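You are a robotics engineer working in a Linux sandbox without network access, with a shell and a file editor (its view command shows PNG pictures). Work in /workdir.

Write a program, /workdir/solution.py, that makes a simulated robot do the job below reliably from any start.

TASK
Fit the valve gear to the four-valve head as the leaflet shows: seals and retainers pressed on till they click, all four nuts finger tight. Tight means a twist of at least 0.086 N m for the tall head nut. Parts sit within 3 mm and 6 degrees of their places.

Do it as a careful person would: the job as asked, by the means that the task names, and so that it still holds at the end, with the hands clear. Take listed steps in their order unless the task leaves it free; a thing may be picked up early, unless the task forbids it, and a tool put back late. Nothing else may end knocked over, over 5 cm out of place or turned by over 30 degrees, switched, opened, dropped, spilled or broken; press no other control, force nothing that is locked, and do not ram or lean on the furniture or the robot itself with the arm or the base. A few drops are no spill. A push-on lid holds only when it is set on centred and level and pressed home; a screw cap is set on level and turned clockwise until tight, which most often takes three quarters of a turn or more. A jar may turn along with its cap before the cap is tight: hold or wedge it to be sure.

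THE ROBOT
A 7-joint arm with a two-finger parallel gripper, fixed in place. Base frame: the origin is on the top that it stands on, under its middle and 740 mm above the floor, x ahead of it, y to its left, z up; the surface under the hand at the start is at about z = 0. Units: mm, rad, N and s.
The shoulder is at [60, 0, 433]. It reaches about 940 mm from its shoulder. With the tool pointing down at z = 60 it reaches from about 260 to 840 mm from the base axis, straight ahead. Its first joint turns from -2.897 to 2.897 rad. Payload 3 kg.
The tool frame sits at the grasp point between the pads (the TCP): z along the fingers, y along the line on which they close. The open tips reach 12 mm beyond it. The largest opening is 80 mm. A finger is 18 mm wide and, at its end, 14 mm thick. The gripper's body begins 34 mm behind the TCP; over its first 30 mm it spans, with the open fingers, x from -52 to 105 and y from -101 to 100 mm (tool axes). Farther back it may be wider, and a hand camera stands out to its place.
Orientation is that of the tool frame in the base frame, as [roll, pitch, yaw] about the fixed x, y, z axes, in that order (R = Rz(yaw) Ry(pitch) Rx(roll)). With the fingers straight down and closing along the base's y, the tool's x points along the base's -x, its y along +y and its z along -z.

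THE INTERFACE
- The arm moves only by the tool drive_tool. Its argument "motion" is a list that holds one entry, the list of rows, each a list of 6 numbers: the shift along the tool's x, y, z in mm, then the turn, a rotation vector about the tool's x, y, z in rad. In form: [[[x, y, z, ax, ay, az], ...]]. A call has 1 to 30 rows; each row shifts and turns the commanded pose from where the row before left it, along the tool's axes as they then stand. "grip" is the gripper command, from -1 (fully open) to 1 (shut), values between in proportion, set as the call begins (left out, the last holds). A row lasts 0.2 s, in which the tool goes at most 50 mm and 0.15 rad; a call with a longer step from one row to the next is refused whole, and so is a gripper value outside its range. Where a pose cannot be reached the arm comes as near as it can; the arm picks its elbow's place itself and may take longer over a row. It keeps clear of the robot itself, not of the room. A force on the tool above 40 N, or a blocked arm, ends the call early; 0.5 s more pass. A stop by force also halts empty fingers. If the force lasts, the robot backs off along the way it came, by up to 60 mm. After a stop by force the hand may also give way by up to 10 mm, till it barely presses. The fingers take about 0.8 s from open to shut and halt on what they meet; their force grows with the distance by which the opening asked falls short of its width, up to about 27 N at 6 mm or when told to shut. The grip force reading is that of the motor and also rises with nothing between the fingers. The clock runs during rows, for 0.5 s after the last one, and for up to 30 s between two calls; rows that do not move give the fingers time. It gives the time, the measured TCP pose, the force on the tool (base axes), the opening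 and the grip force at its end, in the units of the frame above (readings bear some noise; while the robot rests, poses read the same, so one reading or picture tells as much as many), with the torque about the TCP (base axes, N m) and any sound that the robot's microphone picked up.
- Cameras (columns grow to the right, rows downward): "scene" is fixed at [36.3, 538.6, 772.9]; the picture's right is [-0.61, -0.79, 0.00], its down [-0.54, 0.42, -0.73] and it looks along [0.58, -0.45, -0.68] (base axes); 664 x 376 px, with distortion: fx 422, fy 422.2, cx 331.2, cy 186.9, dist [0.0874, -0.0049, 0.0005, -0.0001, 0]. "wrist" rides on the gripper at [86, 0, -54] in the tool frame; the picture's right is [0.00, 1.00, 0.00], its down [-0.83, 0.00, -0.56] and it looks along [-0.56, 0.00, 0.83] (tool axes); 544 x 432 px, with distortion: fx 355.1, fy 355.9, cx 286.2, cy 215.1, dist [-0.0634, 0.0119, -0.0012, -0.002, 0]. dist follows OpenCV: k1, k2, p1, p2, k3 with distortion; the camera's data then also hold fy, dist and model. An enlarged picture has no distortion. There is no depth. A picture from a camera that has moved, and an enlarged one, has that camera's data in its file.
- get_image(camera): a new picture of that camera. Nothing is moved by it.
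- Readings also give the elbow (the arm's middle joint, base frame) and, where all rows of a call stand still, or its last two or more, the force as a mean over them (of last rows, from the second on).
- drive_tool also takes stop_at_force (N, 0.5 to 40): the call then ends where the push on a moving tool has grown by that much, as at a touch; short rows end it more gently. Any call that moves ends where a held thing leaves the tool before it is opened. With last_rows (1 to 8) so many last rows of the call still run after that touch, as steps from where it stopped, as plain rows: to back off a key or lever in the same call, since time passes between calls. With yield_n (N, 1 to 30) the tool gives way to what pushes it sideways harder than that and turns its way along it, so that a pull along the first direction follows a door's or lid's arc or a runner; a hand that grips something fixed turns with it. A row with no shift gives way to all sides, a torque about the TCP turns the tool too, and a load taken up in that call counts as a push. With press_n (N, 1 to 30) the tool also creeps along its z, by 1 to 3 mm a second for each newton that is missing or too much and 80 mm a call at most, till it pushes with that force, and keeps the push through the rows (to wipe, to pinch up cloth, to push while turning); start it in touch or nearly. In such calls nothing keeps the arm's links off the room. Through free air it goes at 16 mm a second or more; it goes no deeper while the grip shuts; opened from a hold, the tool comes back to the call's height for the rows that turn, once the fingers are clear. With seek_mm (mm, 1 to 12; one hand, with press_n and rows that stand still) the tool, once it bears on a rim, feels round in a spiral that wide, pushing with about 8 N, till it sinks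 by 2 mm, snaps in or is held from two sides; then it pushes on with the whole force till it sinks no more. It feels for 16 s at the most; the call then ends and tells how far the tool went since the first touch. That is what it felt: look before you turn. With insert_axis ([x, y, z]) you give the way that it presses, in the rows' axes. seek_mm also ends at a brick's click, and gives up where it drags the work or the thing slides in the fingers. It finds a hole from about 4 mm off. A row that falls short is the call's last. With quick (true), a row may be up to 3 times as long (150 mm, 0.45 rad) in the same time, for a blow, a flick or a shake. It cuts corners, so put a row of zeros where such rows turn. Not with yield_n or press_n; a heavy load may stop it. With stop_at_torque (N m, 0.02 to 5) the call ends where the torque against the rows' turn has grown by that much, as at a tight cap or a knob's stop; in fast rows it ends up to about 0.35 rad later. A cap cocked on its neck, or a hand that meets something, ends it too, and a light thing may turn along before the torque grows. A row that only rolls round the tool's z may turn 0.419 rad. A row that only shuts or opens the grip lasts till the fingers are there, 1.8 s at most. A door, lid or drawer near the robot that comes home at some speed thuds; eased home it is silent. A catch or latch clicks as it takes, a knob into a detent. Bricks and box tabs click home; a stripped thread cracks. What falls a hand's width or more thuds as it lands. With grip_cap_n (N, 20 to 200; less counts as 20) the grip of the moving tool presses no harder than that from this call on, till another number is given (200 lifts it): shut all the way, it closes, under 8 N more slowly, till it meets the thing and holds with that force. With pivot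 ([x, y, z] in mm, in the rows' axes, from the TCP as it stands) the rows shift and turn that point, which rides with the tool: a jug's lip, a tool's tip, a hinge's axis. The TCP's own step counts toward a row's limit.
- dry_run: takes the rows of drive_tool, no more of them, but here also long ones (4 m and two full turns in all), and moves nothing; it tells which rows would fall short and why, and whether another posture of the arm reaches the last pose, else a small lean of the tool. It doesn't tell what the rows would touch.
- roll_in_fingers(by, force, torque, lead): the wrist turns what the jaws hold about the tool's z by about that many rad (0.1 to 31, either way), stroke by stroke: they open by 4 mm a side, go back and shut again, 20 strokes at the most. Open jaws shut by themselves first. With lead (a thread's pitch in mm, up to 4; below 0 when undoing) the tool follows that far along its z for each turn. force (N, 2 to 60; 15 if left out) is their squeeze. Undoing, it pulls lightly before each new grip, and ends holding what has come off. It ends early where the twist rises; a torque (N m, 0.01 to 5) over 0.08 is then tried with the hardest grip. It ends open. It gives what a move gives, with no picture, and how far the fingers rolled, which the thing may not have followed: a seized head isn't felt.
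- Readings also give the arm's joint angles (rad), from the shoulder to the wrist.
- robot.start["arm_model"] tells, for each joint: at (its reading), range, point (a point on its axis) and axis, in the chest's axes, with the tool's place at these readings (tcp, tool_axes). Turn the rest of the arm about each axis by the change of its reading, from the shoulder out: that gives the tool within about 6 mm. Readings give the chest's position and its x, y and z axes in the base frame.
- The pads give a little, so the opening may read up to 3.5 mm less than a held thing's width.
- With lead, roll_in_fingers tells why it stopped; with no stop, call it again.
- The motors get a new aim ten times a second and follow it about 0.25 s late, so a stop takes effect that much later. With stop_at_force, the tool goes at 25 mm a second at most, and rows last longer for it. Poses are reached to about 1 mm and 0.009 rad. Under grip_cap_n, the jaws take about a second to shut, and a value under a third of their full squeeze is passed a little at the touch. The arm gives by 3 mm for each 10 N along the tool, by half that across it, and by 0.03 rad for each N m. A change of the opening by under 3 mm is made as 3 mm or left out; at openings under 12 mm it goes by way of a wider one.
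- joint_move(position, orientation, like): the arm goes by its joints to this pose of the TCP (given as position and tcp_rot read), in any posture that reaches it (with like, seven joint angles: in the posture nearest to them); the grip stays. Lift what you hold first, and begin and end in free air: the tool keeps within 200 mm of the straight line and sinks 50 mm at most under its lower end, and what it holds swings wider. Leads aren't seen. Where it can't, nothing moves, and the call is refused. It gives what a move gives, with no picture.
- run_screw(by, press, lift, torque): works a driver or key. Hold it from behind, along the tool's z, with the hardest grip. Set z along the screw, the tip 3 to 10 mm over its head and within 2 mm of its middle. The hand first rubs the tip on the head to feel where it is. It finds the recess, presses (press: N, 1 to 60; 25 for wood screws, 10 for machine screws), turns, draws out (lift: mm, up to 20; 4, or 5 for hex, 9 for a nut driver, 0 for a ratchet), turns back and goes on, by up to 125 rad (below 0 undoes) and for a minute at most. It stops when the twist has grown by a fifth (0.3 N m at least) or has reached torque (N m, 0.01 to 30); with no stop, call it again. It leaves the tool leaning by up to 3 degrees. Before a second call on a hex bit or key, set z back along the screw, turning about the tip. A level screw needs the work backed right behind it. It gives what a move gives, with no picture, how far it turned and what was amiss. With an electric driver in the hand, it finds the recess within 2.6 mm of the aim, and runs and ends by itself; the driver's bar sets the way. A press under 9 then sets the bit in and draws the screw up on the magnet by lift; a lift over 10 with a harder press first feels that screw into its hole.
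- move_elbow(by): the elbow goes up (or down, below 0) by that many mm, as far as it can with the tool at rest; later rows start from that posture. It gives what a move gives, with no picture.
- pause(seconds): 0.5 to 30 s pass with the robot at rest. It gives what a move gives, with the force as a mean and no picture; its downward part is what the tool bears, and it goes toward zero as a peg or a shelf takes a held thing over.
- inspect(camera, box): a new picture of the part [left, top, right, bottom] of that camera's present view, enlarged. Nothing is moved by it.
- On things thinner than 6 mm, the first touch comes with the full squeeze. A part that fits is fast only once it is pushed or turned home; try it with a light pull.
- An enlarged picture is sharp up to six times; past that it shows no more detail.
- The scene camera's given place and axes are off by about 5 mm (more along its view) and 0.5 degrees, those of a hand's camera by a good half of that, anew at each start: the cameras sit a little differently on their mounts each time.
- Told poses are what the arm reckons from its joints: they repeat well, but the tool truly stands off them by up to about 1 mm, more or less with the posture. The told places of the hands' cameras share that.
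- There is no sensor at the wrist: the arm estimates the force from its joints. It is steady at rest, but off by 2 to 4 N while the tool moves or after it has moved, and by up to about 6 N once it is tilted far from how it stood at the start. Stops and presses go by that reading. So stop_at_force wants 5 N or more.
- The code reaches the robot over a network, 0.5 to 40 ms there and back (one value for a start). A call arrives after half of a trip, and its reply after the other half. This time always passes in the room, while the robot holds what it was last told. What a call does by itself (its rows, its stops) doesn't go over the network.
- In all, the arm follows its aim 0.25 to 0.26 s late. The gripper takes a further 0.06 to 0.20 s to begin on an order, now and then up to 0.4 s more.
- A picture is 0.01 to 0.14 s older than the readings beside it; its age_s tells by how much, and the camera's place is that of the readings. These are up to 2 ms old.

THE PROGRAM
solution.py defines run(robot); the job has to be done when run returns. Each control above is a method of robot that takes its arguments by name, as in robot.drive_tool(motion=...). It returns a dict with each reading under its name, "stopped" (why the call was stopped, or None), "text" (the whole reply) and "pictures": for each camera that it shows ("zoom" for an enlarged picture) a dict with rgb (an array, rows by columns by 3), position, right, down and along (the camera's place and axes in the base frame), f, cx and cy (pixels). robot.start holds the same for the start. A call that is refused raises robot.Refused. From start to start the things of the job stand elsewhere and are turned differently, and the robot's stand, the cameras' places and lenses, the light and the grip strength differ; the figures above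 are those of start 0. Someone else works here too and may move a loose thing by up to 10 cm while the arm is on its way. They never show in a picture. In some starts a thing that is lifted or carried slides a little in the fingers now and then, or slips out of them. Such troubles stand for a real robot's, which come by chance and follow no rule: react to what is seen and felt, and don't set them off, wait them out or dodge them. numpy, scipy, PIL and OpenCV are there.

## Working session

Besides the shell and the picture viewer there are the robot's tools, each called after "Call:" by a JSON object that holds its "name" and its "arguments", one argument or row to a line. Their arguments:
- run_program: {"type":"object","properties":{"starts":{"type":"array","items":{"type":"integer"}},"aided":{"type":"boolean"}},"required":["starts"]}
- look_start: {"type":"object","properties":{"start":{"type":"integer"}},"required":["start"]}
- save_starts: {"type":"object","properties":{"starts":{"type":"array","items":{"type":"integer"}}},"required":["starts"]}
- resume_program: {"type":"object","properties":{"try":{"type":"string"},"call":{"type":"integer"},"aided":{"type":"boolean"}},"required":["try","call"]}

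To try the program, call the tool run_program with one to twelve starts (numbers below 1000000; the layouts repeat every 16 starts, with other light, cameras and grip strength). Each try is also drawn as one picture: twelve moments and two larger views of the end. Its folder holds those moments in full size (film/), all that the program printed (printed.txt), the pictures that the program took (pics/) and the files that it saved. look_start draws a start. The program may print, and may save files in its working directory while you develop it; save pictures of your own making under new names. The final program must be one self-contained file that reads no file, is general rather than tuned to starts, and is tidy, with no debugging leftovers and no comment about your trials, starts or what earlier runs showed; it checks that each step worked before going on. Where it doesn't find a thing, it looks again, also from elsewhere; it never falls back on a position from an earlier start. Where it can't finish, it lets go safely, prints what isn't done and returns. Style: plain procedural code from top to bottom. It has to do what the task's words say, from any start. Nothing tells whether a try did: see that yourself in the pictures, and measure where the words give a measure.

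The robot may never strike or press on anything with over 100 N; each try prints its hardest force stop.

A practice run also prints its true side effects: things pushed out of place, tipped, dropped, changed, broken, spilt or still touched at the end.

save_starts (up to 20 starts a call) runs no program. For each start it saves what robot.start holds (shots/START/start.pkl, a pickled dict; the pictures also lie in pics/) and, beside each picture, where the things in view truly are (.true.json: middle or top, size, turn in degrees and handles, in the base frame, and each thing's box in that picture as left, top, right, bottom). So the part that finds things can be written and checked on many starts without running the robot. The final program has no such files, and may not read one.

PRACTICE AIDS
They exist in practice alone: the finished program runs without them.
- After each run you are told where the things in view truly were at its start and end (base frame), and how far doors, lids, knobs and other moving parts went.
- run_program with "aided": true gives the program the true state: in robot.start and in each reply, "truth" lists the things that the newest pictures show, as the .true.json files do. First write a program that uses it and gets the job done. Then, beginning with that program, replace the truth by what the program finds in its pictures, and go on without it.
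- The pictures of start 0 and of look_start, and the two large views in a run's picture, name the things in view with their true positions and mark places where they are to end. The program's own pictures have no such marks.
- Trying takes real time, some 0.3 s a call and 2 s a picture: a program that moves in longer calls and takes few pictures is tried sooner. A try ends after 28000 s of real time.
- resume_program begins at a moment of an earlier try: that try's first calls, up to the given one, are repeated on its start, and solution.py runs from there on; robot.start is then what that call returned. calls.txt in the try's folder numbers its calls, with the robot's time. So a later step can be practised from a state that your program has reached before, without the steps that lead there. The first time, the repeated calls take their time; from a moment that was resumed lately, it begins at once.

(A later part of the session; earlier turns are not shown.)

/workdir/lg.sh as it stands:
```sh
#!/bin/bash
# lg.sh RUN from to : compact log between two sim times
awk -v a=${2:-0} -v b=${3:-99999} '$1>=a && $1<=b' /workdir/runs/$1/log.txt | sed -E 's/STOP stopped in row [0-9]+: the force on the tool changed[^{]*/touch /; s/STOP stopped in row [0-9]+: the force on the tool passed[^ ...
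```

View /tmp/m.png

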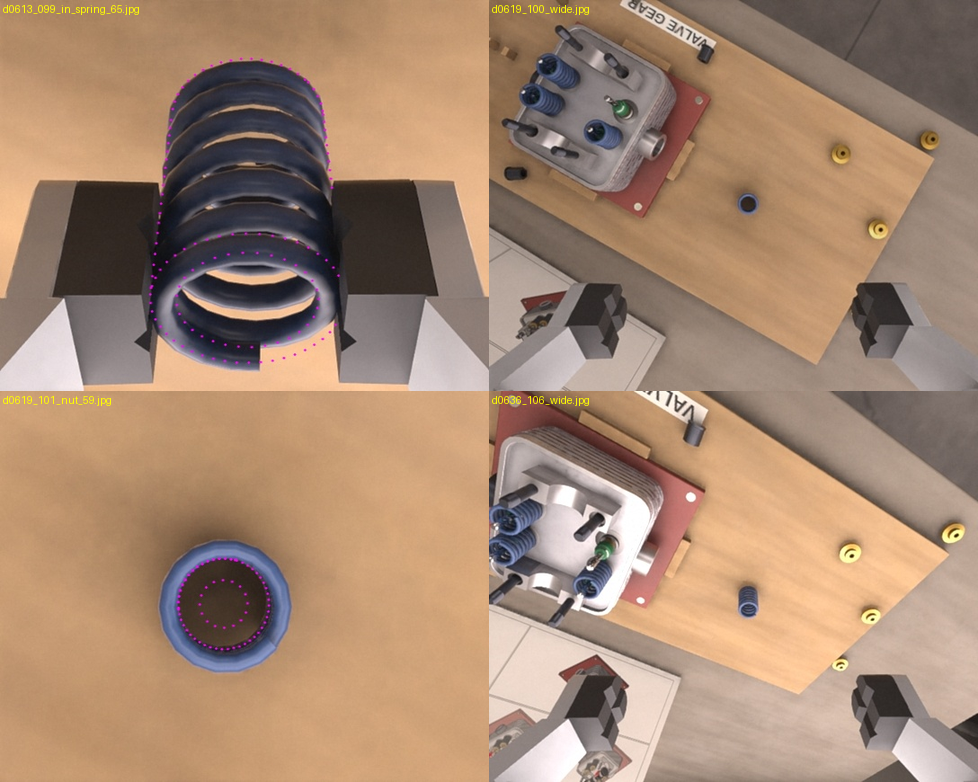

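```bash
cd /workdir && ./lg.sh 031_start10 1400 1700 | grep -v spot; ./lg.sh 031_start10 860 890;  ./lg.sh 031_start10 1230 1400 | grep -v spot
```

```text
1403.0 hover 0.9 [0.25 0.68 0. ] 0
1406.8 miss [-0.1 0.3 -0.2 0.02 0.06 0.2 ]
1407.7 gap 10.8 of 12
1409.0 inhand 0.91 [-0.53 0.14 -0.56] [ 0.22 -0.12 0.02]
1416.2 head 0.78 [ 0.02 -0.33 -0.01]
1416.2 inhand 0.72 [-0.1 0.02 0.08] [ 0.16 -0.05 0.01]
1424.1 lower -0.8 F 2.7 miss [-0.16 0.09]
1429.8 ! p [532. 225.7 117.3] F [-2. 0.7 2.6] gap 9.8 touch 
1431.0 lower 4.4 F 3.4 miss [ 0.09 -0.07]
1433.3 ! p [531.9 225.4 117.4] F [-2.1 1. 2.7] gap 9.8 touch 
1434.4 lower 4.5 F 3.6 miss [-0.01 -0.37]
1436.7 ! p [531.9 225.7 117.2] F [-1.1 1.5 2.2] gap 9.5 touch 
1437.8 lower 4.3 F 2.9 miss [-0.01 -0.07]
1441.5 ! p [531.9 225.2 123.4] F [-2. 0.9 2.2] gap 9.2 touch 
1444.5 lower 10.5 F 3.1 miss [-0.01 -0.57]
1446.8 ! p [532.1 225.4 123.4] F [-2.7 0.5 2.7] gap 9.5 touch 
1447.9 lower 10.5 F 3.9 miss [ 0.19 -0.37]
1450.2 ! p [532.2 225.5 123.3] F [-1.9 2. 3.1] gap 9.5 touch 
1451.3 lower 10.4 F 4.1 miss [ 0.29 -0.27]
1452.8 INSERT FAILED
1452.8 SEEK dowel [530.5 224.35 92.65] 1 0
1458.2 examine dowel 56 0.85 [636.35 448.77 20. ] [-0.42 -0.53 0. ] 0
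1458.2 plan 0.0 width 12 tool z [-0. 0. -1.] G [ 0. -0. 15.] direct
1468.9 hover 0.83 [ 0.74 -0.61 -0. ] 0
1475.6 miss [-0.17 0.28 0.2 0.09 -0.11 -0.14]
1476.7 gap 10.8 of 12
1478.1 inhand 0.87 [-0.24 0.09 -0.02] [ 0.37 -0.28 0. ]
1482.8 head 0.75 [0.66 0.34 0.04]
1482.8 inhand 0.71 [-0.06 0. 0.06] [ 0.41 -0.17 0.01]
1486.0 ! p [530.5 224.6 126.1] F [-1.7 1.2 1.6] gap 10.8 touch 
1488.5 lower 7.3 F 2.6 miss [-0.23 -0.31]
1490.9 ! p [530.5 224.9 125.1] F [-0.8 1.7 2.1] gap 10.8 touch 
1492.0 lower 6.3 F 2.8 miss [-0.23 -0.01]
1495.3 lower 6.1 F 18.3 miss [ 0.07 -0.31]
1497.6 place [ 149.07 -79.34 19.35 0. 0. -150.07]
1507.6 examine dowel 39 0.71 [707.68 226.56 20. ] [ 0.72 -0.34 -0.16] 0
1507.6 plan 0.0 width 12 tool z [ 0. -0. -1.] G [ 0. -0. 15.] direct
1513.6 hover 0.85 [-0.16 0.69 0. ] 0
1517.5 miss [-0.22 -0.06 -0.5 0.09 0.11 0.12]
1518.7 gap 10.8 of 12
1520.0 inhand 0.78 [-0.02 0.17 -0.38] [-0.02 -0.05 -0.01]
1524.3 head 0.77 [-0.19 -0.35 -0.07]
1524.3 inhand 0.68 [ 0.1 -0. -0.09] [-0.02 -0.06 0.01]
1528.7 ! p [530.9 225.1 124.8] F [-1.1 1. 2.1] gap 10.8 touch 
1531.3 lower 5.8 F 2.6 miss [-0.25 0.26]
1534.3 lower 5.6 F 18.4 miss [-0.15 0.46]
1537.3 lower 5.5 F 15.1 miss [-0.15 0.36]
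1539.7 place [-135.8 85.93 19.35 0. -0. -110. ]
1543.6 ! p [389.4 142.7 35. ] F [-1.4 0.9 1.6] gap 10.8 touch 
1550.0 examine dowel 53 0.83 [388.86 142.61 20. ] [-0.24 -0.16 0.03] 0
1550.0 plan 0.13 width 12 tool z [ 0. -0. -1.] G [ 0. 0. 15.] direct
1553.8 hover 0.84 [-0.32 -0.04 -0. ] 0
1557.8 miss [-0.33 0.14 -0.2 -0.32 0.11 0.13]
1558.7 gap 10.8 of 12
1560.0 inhand 0.81 [-0.16 0.19 -0.33] [-0.27 -0.11 -0.01]
1563.8 head 0.75 [-0.03 0.26 -0.04]
1563.8 inhand 0.71 [ 0.07 0.01 -0.04] [-0.25 -0.11 -0.01]
1569.3 ! p [531. 225.2 124.6] F [-1.3 0.2 1.9] gap 10.8 touch 
1571.9 lower 5.8 F 2.3 miss [0.04 0.26]
1575.0 lower 5.7 F 17.1 miss [0.14 0.26]
1578.0 lower 5.5 F 14.6 miss [0.14 0.16]
1580.3 place [-210.55 -94.54 19.35 0. 0. 10.04]
1585.1 ! p [463.6 -38.6 35. ] F [-0.5 1.4 1.5] gap 10.8 touch 
1591.7 examine dowel 49 0.79 [463.52 -38.59 20. ] [ 0.18 0.03 -0.17] 0
1591.7 plan 0.0 width 12 tool z [-0. -0. -1.] G [ 0. 0. 15.] direct
1595.3 hover 0.89 [-0.28 0.19 -0. ] 0
1599.4 miss [-0.18 -0.05 0. 0.21 0.12 0.25]
1600.3 gap 10.8 of 12
1601.6 inhand 0.8 [-0.22 0.13 -0.29] [ 0.24 -0.05 0.01]
1606.2 head 0.76 [ 0.05 -0.27 0.04]
1606.2 inhand 0.7 [ 0.08 0.02 -0.05] [0.22 0.01 0.01]
1607.5 ! p [531. 224.9 123.8] F [-1.3 1.1 1.6] gap 10.8 touch 
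1610.1 lower 5.2 F 2.3 miss [-0.02 0.27]
1613.2 lower 5.2 F 14.6 miss [0.08 0.27]
1616.2 lower 5.0 F 13.8 miss [0.08 0.17]
1625.5 ! p [531.9 226.4 118.2] F [-1.2 0.9 2.5] gap 11.2 touch 
1626.6 lower 5.3 F 2.9 miss [-0.4 0.28]
1628.9 ! p [532.3 226.6 117.4] F [-2.5 0.2 3.4] gap 11.2 touch 
1630.1 lower 4.5 F 4.2 miss [-0. 0.48]
1632.4 ! p [532.3 226.6 117.3] F [-2.3 1.1 3. ] gap 11.2 touch 
1633.4 lower 4.4 F 3.9 miss [-0. 0.48]
1637.2 ! p [532.1 226.2 129.3] F [-2.2 1. 2.6] gap 8.5 touch 
1639.7 lower 16.4 F 3.5 miss [-0.2 0.08]
1642.0 ! p [532.5 226.7 129. ] F [-2.4 1. 3.5] gap 8.5 touch 
1643.2 lower 16.1 F 4.4 miss [0.2 0.58]
1645.5 ! p [533.2 227.6 128.6] F [-2.2 2.2 2.7] gap 8.8 touch 
1646.7 lower 15.7 F 4.1 miss [0.9 1.48]
1648.0 INSERT FAILED
1648.0 SEEK dowel [530.89 224.7 92.65] 2 1
1695.7 examine dowel 1 0.0 [586.84 226.68 30.15] [-0.15 -1.49 2. ] 0
 860.8 hover 0.68 [0.14 0.1 0.01] 57
 860.8 plan 5.6 width 26.8 tool z [-0.34 0.59 -0.73] G [ 0. -45.6 23.7] set 50
 866.8 hover 0.68 [-0.11 0.26 0.09] 62
 866.8 plan 5.61 width 26.8 tool z [-0.3 0.53 -0.79] G [ 0. -45.6 23.7] set 50
 872.5 hover 0.68 [ 0.22 -0.28 -0.24] 58
 872.5 AIM FAILED
 878.1 examine camshaft 118 0.58 [399.44 -16.24 28.91] [-0.17 0.1 0.52] 94
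 878.1 plan 4.35 width 26.8 tool z [-0.35 0.6 -0.72] G [ 0. 45.6 23.7] set 50
 889.9 hover 0.73 [ 0.34 -0.74 -0.82] 55
 889.9 plan 8.72 width 26.8 tool z [-0.38 0.67 -0.64] G [ 0. -45.6 23.7] set 50
1243.9 examine camshaft 108 0.58 [453.89 14.03 27.94] [ 0.8 -0.8 -1. ] 75
1243.9 plan 5.62 width 26.8 tool z [-0.19 0.38 -0.91] G [ 0. -45.6 23.7] set 50
1254.2 hover 0.72 [-0.45 0.64 0.16] 80
1254.2 plan 5.61 width 26.8 tool z [-0.16 0.31 -0.94] G [ 0. -45.6 23.7] set 50
1259.2 hover 0.71 [-0.01 0.03 -0.05] 81
1270.1 miss [-0.34 -0.23 -0.64 -0.06 0.13 -0.04]
1271.4 gap 26.2 of 26.8
1272.8 place [-180.59 55.19 28.29 -26.1 45.24 55.96]
1276.4 ! p [427.3 82.8 45. ] F [-0.7 0.9 -1.1] gap 26.2 touch 
1282.3 examine camshaft -58 0.36 [366.58 131.11 28.33] [-11.85 41.81 -1.2 ] 8
1286.9 examine camshaft -141 0.22 [367.07 134.87 38.34] [-11.36 45.56 8.81] 31
1286.9 SEEK camshaft [378.43 89.3 29.53] 1 1
1292.1 big camshaft 0 0.57 [365.59 132.7 29.15 84.36 -62.48 80.91]
1297.5 examine camshaft 172 0.68 [365.93 132.88 28.74] [ 0.34 0.18 -0.41] 150
1297.5 plan 10.81 width 26 tool z [-0.31 -0.09 -0.95] G [ 0. -0. 4.] set 20
1303.5 hover 0.59 [-0.15 -0.04 -0.35] 151
1311.5 miss [ 0.11 -0.05 0.12 0.08 0.09 0.21]
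1312.4 gap 25.0 of 26
1313.7 place [-240.58 -34.82 28.31 139.26 -80.48 37.32]
1325.2 examine camshaft 160 0.65 [399.14 -17.47 28.66] [-0.65 -0.31 0.25] 154
1325.2 plan 5.89 width 26.8 tool z [-0.6 0.18 -0.78] G [-0. 45.6 23.7] set 50
1335.5 hover 0.75 [ 0.63 0.02 -0.66] 150
1340.0 miss [ 0.28 0.14 0.02 -0.01 -0.07 -0.02]
1340.9 gap 26.2 of 26.8
1342.3 place [-270.58 10.18 28.33 16.97 -63.45 26.64]
1352.3 ! p [396. -1. 48.9] F [-0.6 0.1 -1. ] gap 26.2 touch 
1357.6 examine camshaft 161 0.66 [347.94 -6.8 28.74] [ 0.62 -0.14 -4.71] 56
1357.6 plan 0.48 width 26.8 tool z [ 0.17 0.6 -0.78] G [-0. 45.6 23.7] direct
1368.1 hover 0.72 [-0.26 0.14 -0.26] 56
1372.5 miss [ 0.17 0.11 -0.27 0.25 0. 0.07]
1373.5 gap 26.2 of 26.8
1374.8 inhand 0.68 [0.27 0.12 0.44] [-0.29 0.65 -0.06]
1384.1 head 0.76 [-0.35 -0.52 -0.01]
1384.1 inhand 0.68 [ 0.08 -0.02 0.09] [ 0.07 -1. -0.08]
1388.7 lower 0.2 F 4.8 miss [0.47 0.09]
1392.4 seen 0.72 [ 0.18 -0.6 0.25 -0.03 -1.03 -0.09]
1392.4 cpu 350
1392.4 ===== dowel [23. 44. 92.]
1395.4 examine dowel 24 0.77 [634.74 244.13 20. ] [ 0. -0.7 0. ] 0
1395.4 plan 1.1 width 12 tool z [ 0. -0. -1.] G [ 0. -0. 15.] direct
```

```bash
cd /workdir && wc -l src/*.py && cat mk.sh lg.sh && cat src/10_shapes.py
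```

```text
  255 src/10_shapes.py
  164 src/20_vision.py
  182 src/30_robot.py
   67 src/40_scene.py
  138 src/45_ways.py
  301 src/50_parts.py
  316 src/60_grasp.py
  258 src/70_fit.py
 1681 total
#!/bin/bash
cd /workdir
if [ "$1" = final ]; then cat src/*.py | grep -v '#D$' > solution.py
elif [ "$1" = debug ]; then cat src/*.py exp/dbg.py > solution.py
else cat src/*.py exp/dbg.py exp/$1.py > solution.py; fi
python3 -c "import solution" && wc -l solution.py
#!/bin/bash
# lg.sh RUN from to : compact log between two sim times
awk -v a=${2:-0} -v b=${3:-99999} '$1>=a && $1<=b' /workdir/runs/$1/log.txt | sed -E 's/STOP stopped in row [0-9]+: the force on the tool changed[^{]*/touch /; s/STOP stopped in row [0-9]+: the force on the tool passed[^{]*/40N /; s/ +/ /g; s/the twist at the wrist rose to the torque asked for/TIGHT/' | cut -c1-${4:-170}
"""Fit the valve gear to the four-valve head: seals, springs, retainers, camshaft, dowels, carrier, nuts.

Everything is located by matching edge models to the hand camera's pictures. Lengths are in mm, angles in rad,
poses are 4 x 4 matrices in the base frame unless said otherwise.
"""
import cv2
import numpy as np
from scipy.spatial.transform import Rotation

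S = {}


# ---------------------------------------------------------------- poses

def pose(p=(0, 0, 0), R=np.eye(3)):
    T = np.eye(4)
    T[:3, :3], T[:3, 3] = R, p
    return T


def shift(x=0.0, y=0.0, z=0.0):
    return pose((x, y, z))


def spin(axis, angle):
    return pose(R=Rotation.from_euler(axis, angle).as_matrix())


def twist(vector):
    return Rotation.from_rotvec(vector).as_matrix()


def rotvec(R):
    return Rotation.from_matrix(R).as_rotvec()


def inverse(T):
    return np.linalg.inv(T)


def apply(T, P):
    return np.asarray(P, float) @ T[:3, :3].T + T[:3, 3]


def unit(v):
    return v / (np.linalg.norm(v, axis=-1, keepdims=True) + 1e-12)


def angle(a, b):
    return float(np.arccos(np.clip(unit(np.asarray(a, float)) @ unit(np.asarray(b, float)), -1, 1)))


def apart(A, B):
    return float(np.linalg.norm(A[:3, 3] - B[:3, 3]))


def askew(A, B):
    return float(np.linalg.norm(rotvec(A[:3, :3].T @ B[:3, :3])))


def bearing(T):
    return float(np.arctan2(T[1, 0], T[0, 0]))


def facing(p, heading, tilt=0.0):
    """Tool pose with the fingers down and the camera looking along the heading; a positive tilt raises the camera."""
    return pose(p) @ spin('z', heading) @ spin('y', np.pi + tilt)


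# ---------------------------------------------------------------- edge models

def loft(lo, hi, rims=(1, 1), sides=True, T=np.eye(4)):
    """A convex solid between two like polygons: its edges (ends, face normals, sharpness), face planes and corners."""
    lo, hi = apply(T, lo), apply(T, hi)
    mid = (lo.mean(0) + hi.mean(0)) / 2
    lo2, hi2 = np.roll(lo, -1, 0), np.roll(hi, -1, 0)
    side = unit(np.cross(hi2 - lo, hi - lo2))
    side *= np.sign(np.sum(side * (lo + hi2 - 2 * mid), 1))[:, None]
    up = unit(np.cross(lo - lo.mean(0), lo2 - lo.mean(0)).sum(0))
    up = np.tile(up * np.sign(up @ (hi.mean(0) - mid)), (len(lo), 1))
    before = np.roll(side, 1, 0)
    sharp = np.sum(side * before, 1) < 0.7
    groups = [(lo, lo2, side, -up, sharp | True), (hi, hi2, side, up, sharp | True), (lo, hi, side, before, sharp)]
    edges = [np.c_[g] for g, wanted in zip(groups, (*rims, sides)) if wanted]
    normals = np.r_[side, -up[:1], up[:1]]
    planes = np.c_[normals, np.sum(normals * np.r_[lo, lo[:1], hi[:1]], 1)]
    return np.concatenate(edges + [np.zeros((0, 13))]), planes, np.r_[lo, hi]


def level(outline, z):
    return np.c_[outline, np.full(len(outline), float(z))]


def circle(r, at=(0, 0), n=32):
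    a = np.arange(n) * 2 * np.pi / n
    return np.c_[at[0] + r * np.cos(a), at[1] + r * np.sin(a)]


def rounded(a, b, r):
    t = np.linspace(0, np.pi / 2, 7)
    return np.concatenate([np.c_[sx * (a - r) + r * np.cos(t + k * np.pi / 2), sy * (b - r) + r * np.sin(t + k * np.pi / 2)]
                           for k, (sx, sy) in enumerate([(1, 1), (-1, 1), (-1, -1), (1, -1)])])


def prism(outline, z0, z1, **kw):
    return loft(level(outline, z0), level(outline, z1), **kw)


def cone(r0, z0, r1, z1, at=(0, 0), n=32, **kw):
    return loft(level(circle(r0, at, n), z0), level(circle(r1, at, n), z1), **kw)


def rod(r, z0, z1, at=(0, 0), n=32, **kw):
    return cone(r, z0, r, z1, at, n, **kw)


def block(x0, x1, y0, y1, z0, z1, **kw):
    return prism([(x0, y0), (x1, y0), (x1, y1), (x0, y1)], z0, z1, **kw)


def lathe(*profile):
    return [cone(r0, z0, r1, z1, rims=(k == 0 or profile[k - 1][1] == z0, 1))
            for k, ((r0, z0), (r1, z1)) in enumerate(zip(profile, profile[1:])) if z1 > z0]


def line(points, normal, closed=False, T=np.eye(4)):
    """An edge on a face, such as the rim of a hole."""
    P = apply(T, points)
    a, b = (P, np.roll(P, -1, 0)) if closed else (P[:-1], P[1:])
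    n = np.tile(T[:3, :3] @ normal, (len(a), 1))
    return np.c_[a, b, n, n, np.ones(len(a))], None, None


def ring(r, z, side=1, at=(0, 0)):
    return line(level(circle(r, at), z), (0, 0, side), True)


def model(pieces, step=1.0):
    E = np.concatenate([p[0] for p in pieces])
    count = np.maximum(1, np.round(np.linalg.norm(E[:, 3:6] - E[:, :3], axis=1) / step)).astype(int)
    i = np.repeat(np.arange(len(E)), count)
    t = (np.concatenate([np.arange(c) for c in count]) + 0.5) / count[i]
    E, span = E[i], (E[:, 3:6] - E[:, :3])[i]
    return dict(P=E[:, :3] + span * t[:, None], D=span / count[i, None], N1=E[:, 6:9], N2=E[:, 9:12], sharp=E[:, 12] > 0,
                solids=[p[1:] for p in pieces if p[1] is not None])


def placed(solids, T):
    """The solids (planes, corners) of a model at a pose."""
    out = []
    for planes, corners in solids:
        n = planes[:, :3] @ T[:3, :3].T
        out.append((np.c_[n, planes[:, 3] + n @ T[:3, 3]], apply(T, corners)))
    return out


STEMS = [(33, 15), (33, -15), (-33, 15), (-33, -15)]
STUDS = [(23, 44), (-23, -44), (23, -44), (-23, 44)]
BOARD_TOP, PLATE_TOP, FLOOR_TOP, HEAD_LIFT = 12.0, 22.15, 66.65, 0.65  # over the table
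BEARING_TOP, STEM_TOP, STUD_TOP = 89.0, 110.0, 121.0  # in the head's frame


def head_model():
    """The head on its plate: x points to the dark port, the camshaft's gear belongs at -y."""
    out = [block(-87, 87, -79, 79, 12, 21.5, rims=(0, 1), sides=False),
           prism(rounded(56, 68, 16), 21.5, 66, rims=(0, 0), sides=False),
           line(level(rounded(56, 68, 16), 70.65), (0, 0, 1), True),
           line(level(rounded(52.2, 64.2, 12.5), 70.65), (0, 0, 1), True)]
    for s in (-1, 1):
        out += [rod(15, 50, 70, rims=(0, 0), sides=False, T=shift(z=44) @ spin('y', s * np.pi / 2)),
                block(-13, 13, s * 36, s * 52, 66, 77, rims=(0, 0), sides=False)]
    for at in STEMS:
        out += [ring(12.5, 66, at=at), rod(8, 66, 69, at, rims=(0, 1)), rod(5, 69, 76, at, rims=(0, 1)),
                rod(2.45, 76, 109, at, rims=(0, 0)), cone(2.45, 109, 1.65, STEM_TOP, at, rims=(0, 1))]
    for at in STUDS:
        sx, sy = np.sign(at)
        out += [rod(3.75, BEARING_TOP, 119.55, at, rims=(sx != sy, 0)), cone(3.75, 119.55, 2.77, STUD_TOP, at, rims=(0, 1)),
                block(sx * 13.1, sx * 32, sy * 36, sy * 52, 66, BEARING_TOP, rims=(0, 1), sides=False),
                ring(4.2, 21.5, at=(sx * 78, sy * 70))]
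    return model(out + [ring(6.1, BEARING_TOP, at=at) for at in STUDS[:2]])


def camshaft_model(lobed=True):
    """The shaft lies along y with the gear at -y; the lobes' noses point up and outwards."""
    along = spin('x', -np.pi / 2)
    back, nose = np.linspace(0.88, 2 * np.pi - 0.88, 17), np.linspace(-0.88, 0.88, 6)
    lobe = np.r_[np.c_[11 * np.cos(back), 11 * np.sin(back)], np.c_[9.6 + 4.9 * np.cos(nose), 4.9 * np.sin(nose)]]
    out = [rod(7.95, -54, 38.3, rims=(0, 0), T=along), rod(17, -59, -53.9, T=along)]
    for s in (-1, 1):
        out += [rod(12.85, s * 38.3, s * 49.7, T=along), rod(15.1, s * 32.25, s * 35.3, T=along),
                prism(lobe if lobed else circle(11), s * 4.9, s * 17.1, T=along @ spin('z', s * 0.9 - np.pi / 2))]
    return model(out)


def carrier_model():
    """The origin is in the middle of the face that sits on the bearings."""
    out = [block(-8.55, 8.55, -27.7, 27.7, 23.8, 39, rims=(0, 1)), block(-8.5, 8.5, -37.3, 37.3, 18, 23.8, rims=(0, 1))]
    for s in (-1, 1):
        fork = [(s * 9, -8.7), (s * 30, -19.15), (s * 30, 19.15), (s * 9, 8.7)]
        out += [block(-32, 32, s * 35.9, s * 52, 0, 22.9), prism(fork, 23, 28.7, rims=(0, 0), sides=False),
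                line(level(fork[:2], 28.7), (0, 0, 1)), line(level(fork[2:], 28.7), (0, 0, 1))]
    for at in STEMS:
        out += [rod(4.55, 28.7, 31.8, at, n=6, rims=(0, 1)), rod(2.2, 31.8, 34.2, at, n=16, rims=(0, 1))]
    return model(out + [ring(4.5, 22.9, at=at) for at in STUDS])


def board_model():
    """The board with its cleats and pegs, in the frame of the head that it carries."""
    out = [block(-349.2, 349.2, -149, 129, -1, BOARD_TOP, rims=(0, 1), sides=False)]
    out += [block(x - 2.8, x + 2.8, y - 4.9, y + 4.9, BOARD_TOP, 24.2, rims=(0, 1)) for x in (138, 162) for y in (-9, 79)]
    for s in (-1, 1):
        out += [block(s * 88.7, s * 98.4, -24.7, 24.7, BOARD_TOP, 19, rims=(0, 1)),
                block(-30, 30, s * 80.7, s * 90.2, BOARD_TOP, 19, rims=(0, 1))]
    return model(out, 2)


def leaflet_model():
    """The leaning card with the room behind it. The origin is in the middle of its foot."""
    lean = spin('x', np.pi / 3)
    frames = [line([(d - 210, d, 0), (210 - d, d, 0), (210 - d, 315 - e, 0), (d - 210, 315 - e, 0)], (0, 0, 1), True, lean)
              for d, e in ((0, 0), (5.5, 33))]
    side = [(0, 0), (157.5, 272.8), (165, 272.8), (165, 0)]
    return model(frames + [loft(*([(x, y, z) for y, z in side] for x in (-210, 210)), rims=(0, 0), sides=False)], 4)


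def pads_model(gap):
    """The edges of the finger pads that the hand camera sees, in the tool frame."""
    out = []
    for s in (-1, 1):
        T = shift(y=s * gap / 2) @ np.diag([1.0, s, 1, 1])
        out += [line([(8.77, 0.5, -5.4), (8.77, 8.9, -5.4)], (1, 0, -1), T=T),
                line([(8.77, 9.42, -4.7), (8.77, 9.47, 8)], (1, 0, 0), T=T),
                line(level([(8.77, 0), (2.22, 0), (0, 1.55), (-2.22, 0), (-8.77, 0), (-8.77, 7.9)], -5.4), (0, 0, -1), T=T),
                line([(8.77, 0, -5.4), (8.77, 0, 1.15), (8.77, 1.55, 3.37), (8.77, 0, 5.6), (8.77, 0, 8)], (1, 0, 0), T=T),
                line([(7.3, 1, 10.96), (7.3, 8.4, 10.96)], (1, 0, 1), T=T),
                line([(8.77, 14.34, -3.9), (8.77, 14.18, 8)], (1, 0, 0), T=T)]
    return model(out, 0.5)


MODELS = dict(
    head=head_model(), board=board_model(), leaflet=leaflet_model(),
    camshaft=camshaft_model(), shaft=camshaft_model(False), carrier=carrier_model(),
    seal=model(lathe((6.5, -6), (6.5, 1), (5.2, 2.8), (5.2, 3.45), (5.6, 3.45), (5.6, 4.2), (5, 4.2), (5, 5.35), (4.4, 6))
               + [ring(2.72, 6), ring(5.2, -6, -1)], 0.6),
    spring=model([rod(11.2, -15.6, 15.6), ring(8.2, 15.6), ring(8.2, -15.6, -1)], 0.8),
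    retainer=model(lathe((7, -6), (7.8, -5.2), (7.8, -3), (11, -3), (11, 0.5), (6.5, 1.25), (6.5, 6))
                   + [ring(2.72, 6), ring(3.57, -6, -1)], 0.6),
    dowel=model(lathe((5.5, -8), (6, -7.45), (6, 7.45), (5.5, 8)) + [ring(4.7, 8), ring(4.7, -8, -1)], 0.6),
    nut=model([rod(8.15, -8, -6.45), rod(7.5, -6.45, 8, n=6, rims=(0, 1)), ring(4.3, 8), ring(4.3, -8, -1)], 0.6))
MODELS['coil'] = model([rod(11.2, -15.6, 15.6)], 0.8)
MODELS['coil']['sharp'][:] = False
STAND = [block(-200, 148, -132, 219, 0, 101)[1:], rod(85, 100, 330, (55, 0), 12)[1:]]
RIM = [block(*box, 66, 70.7)[1:] for s in (-1, 1) for box in ((s * 52, s * 56, -60, 60), (-48, 48, s * 64, s * 68))]
```

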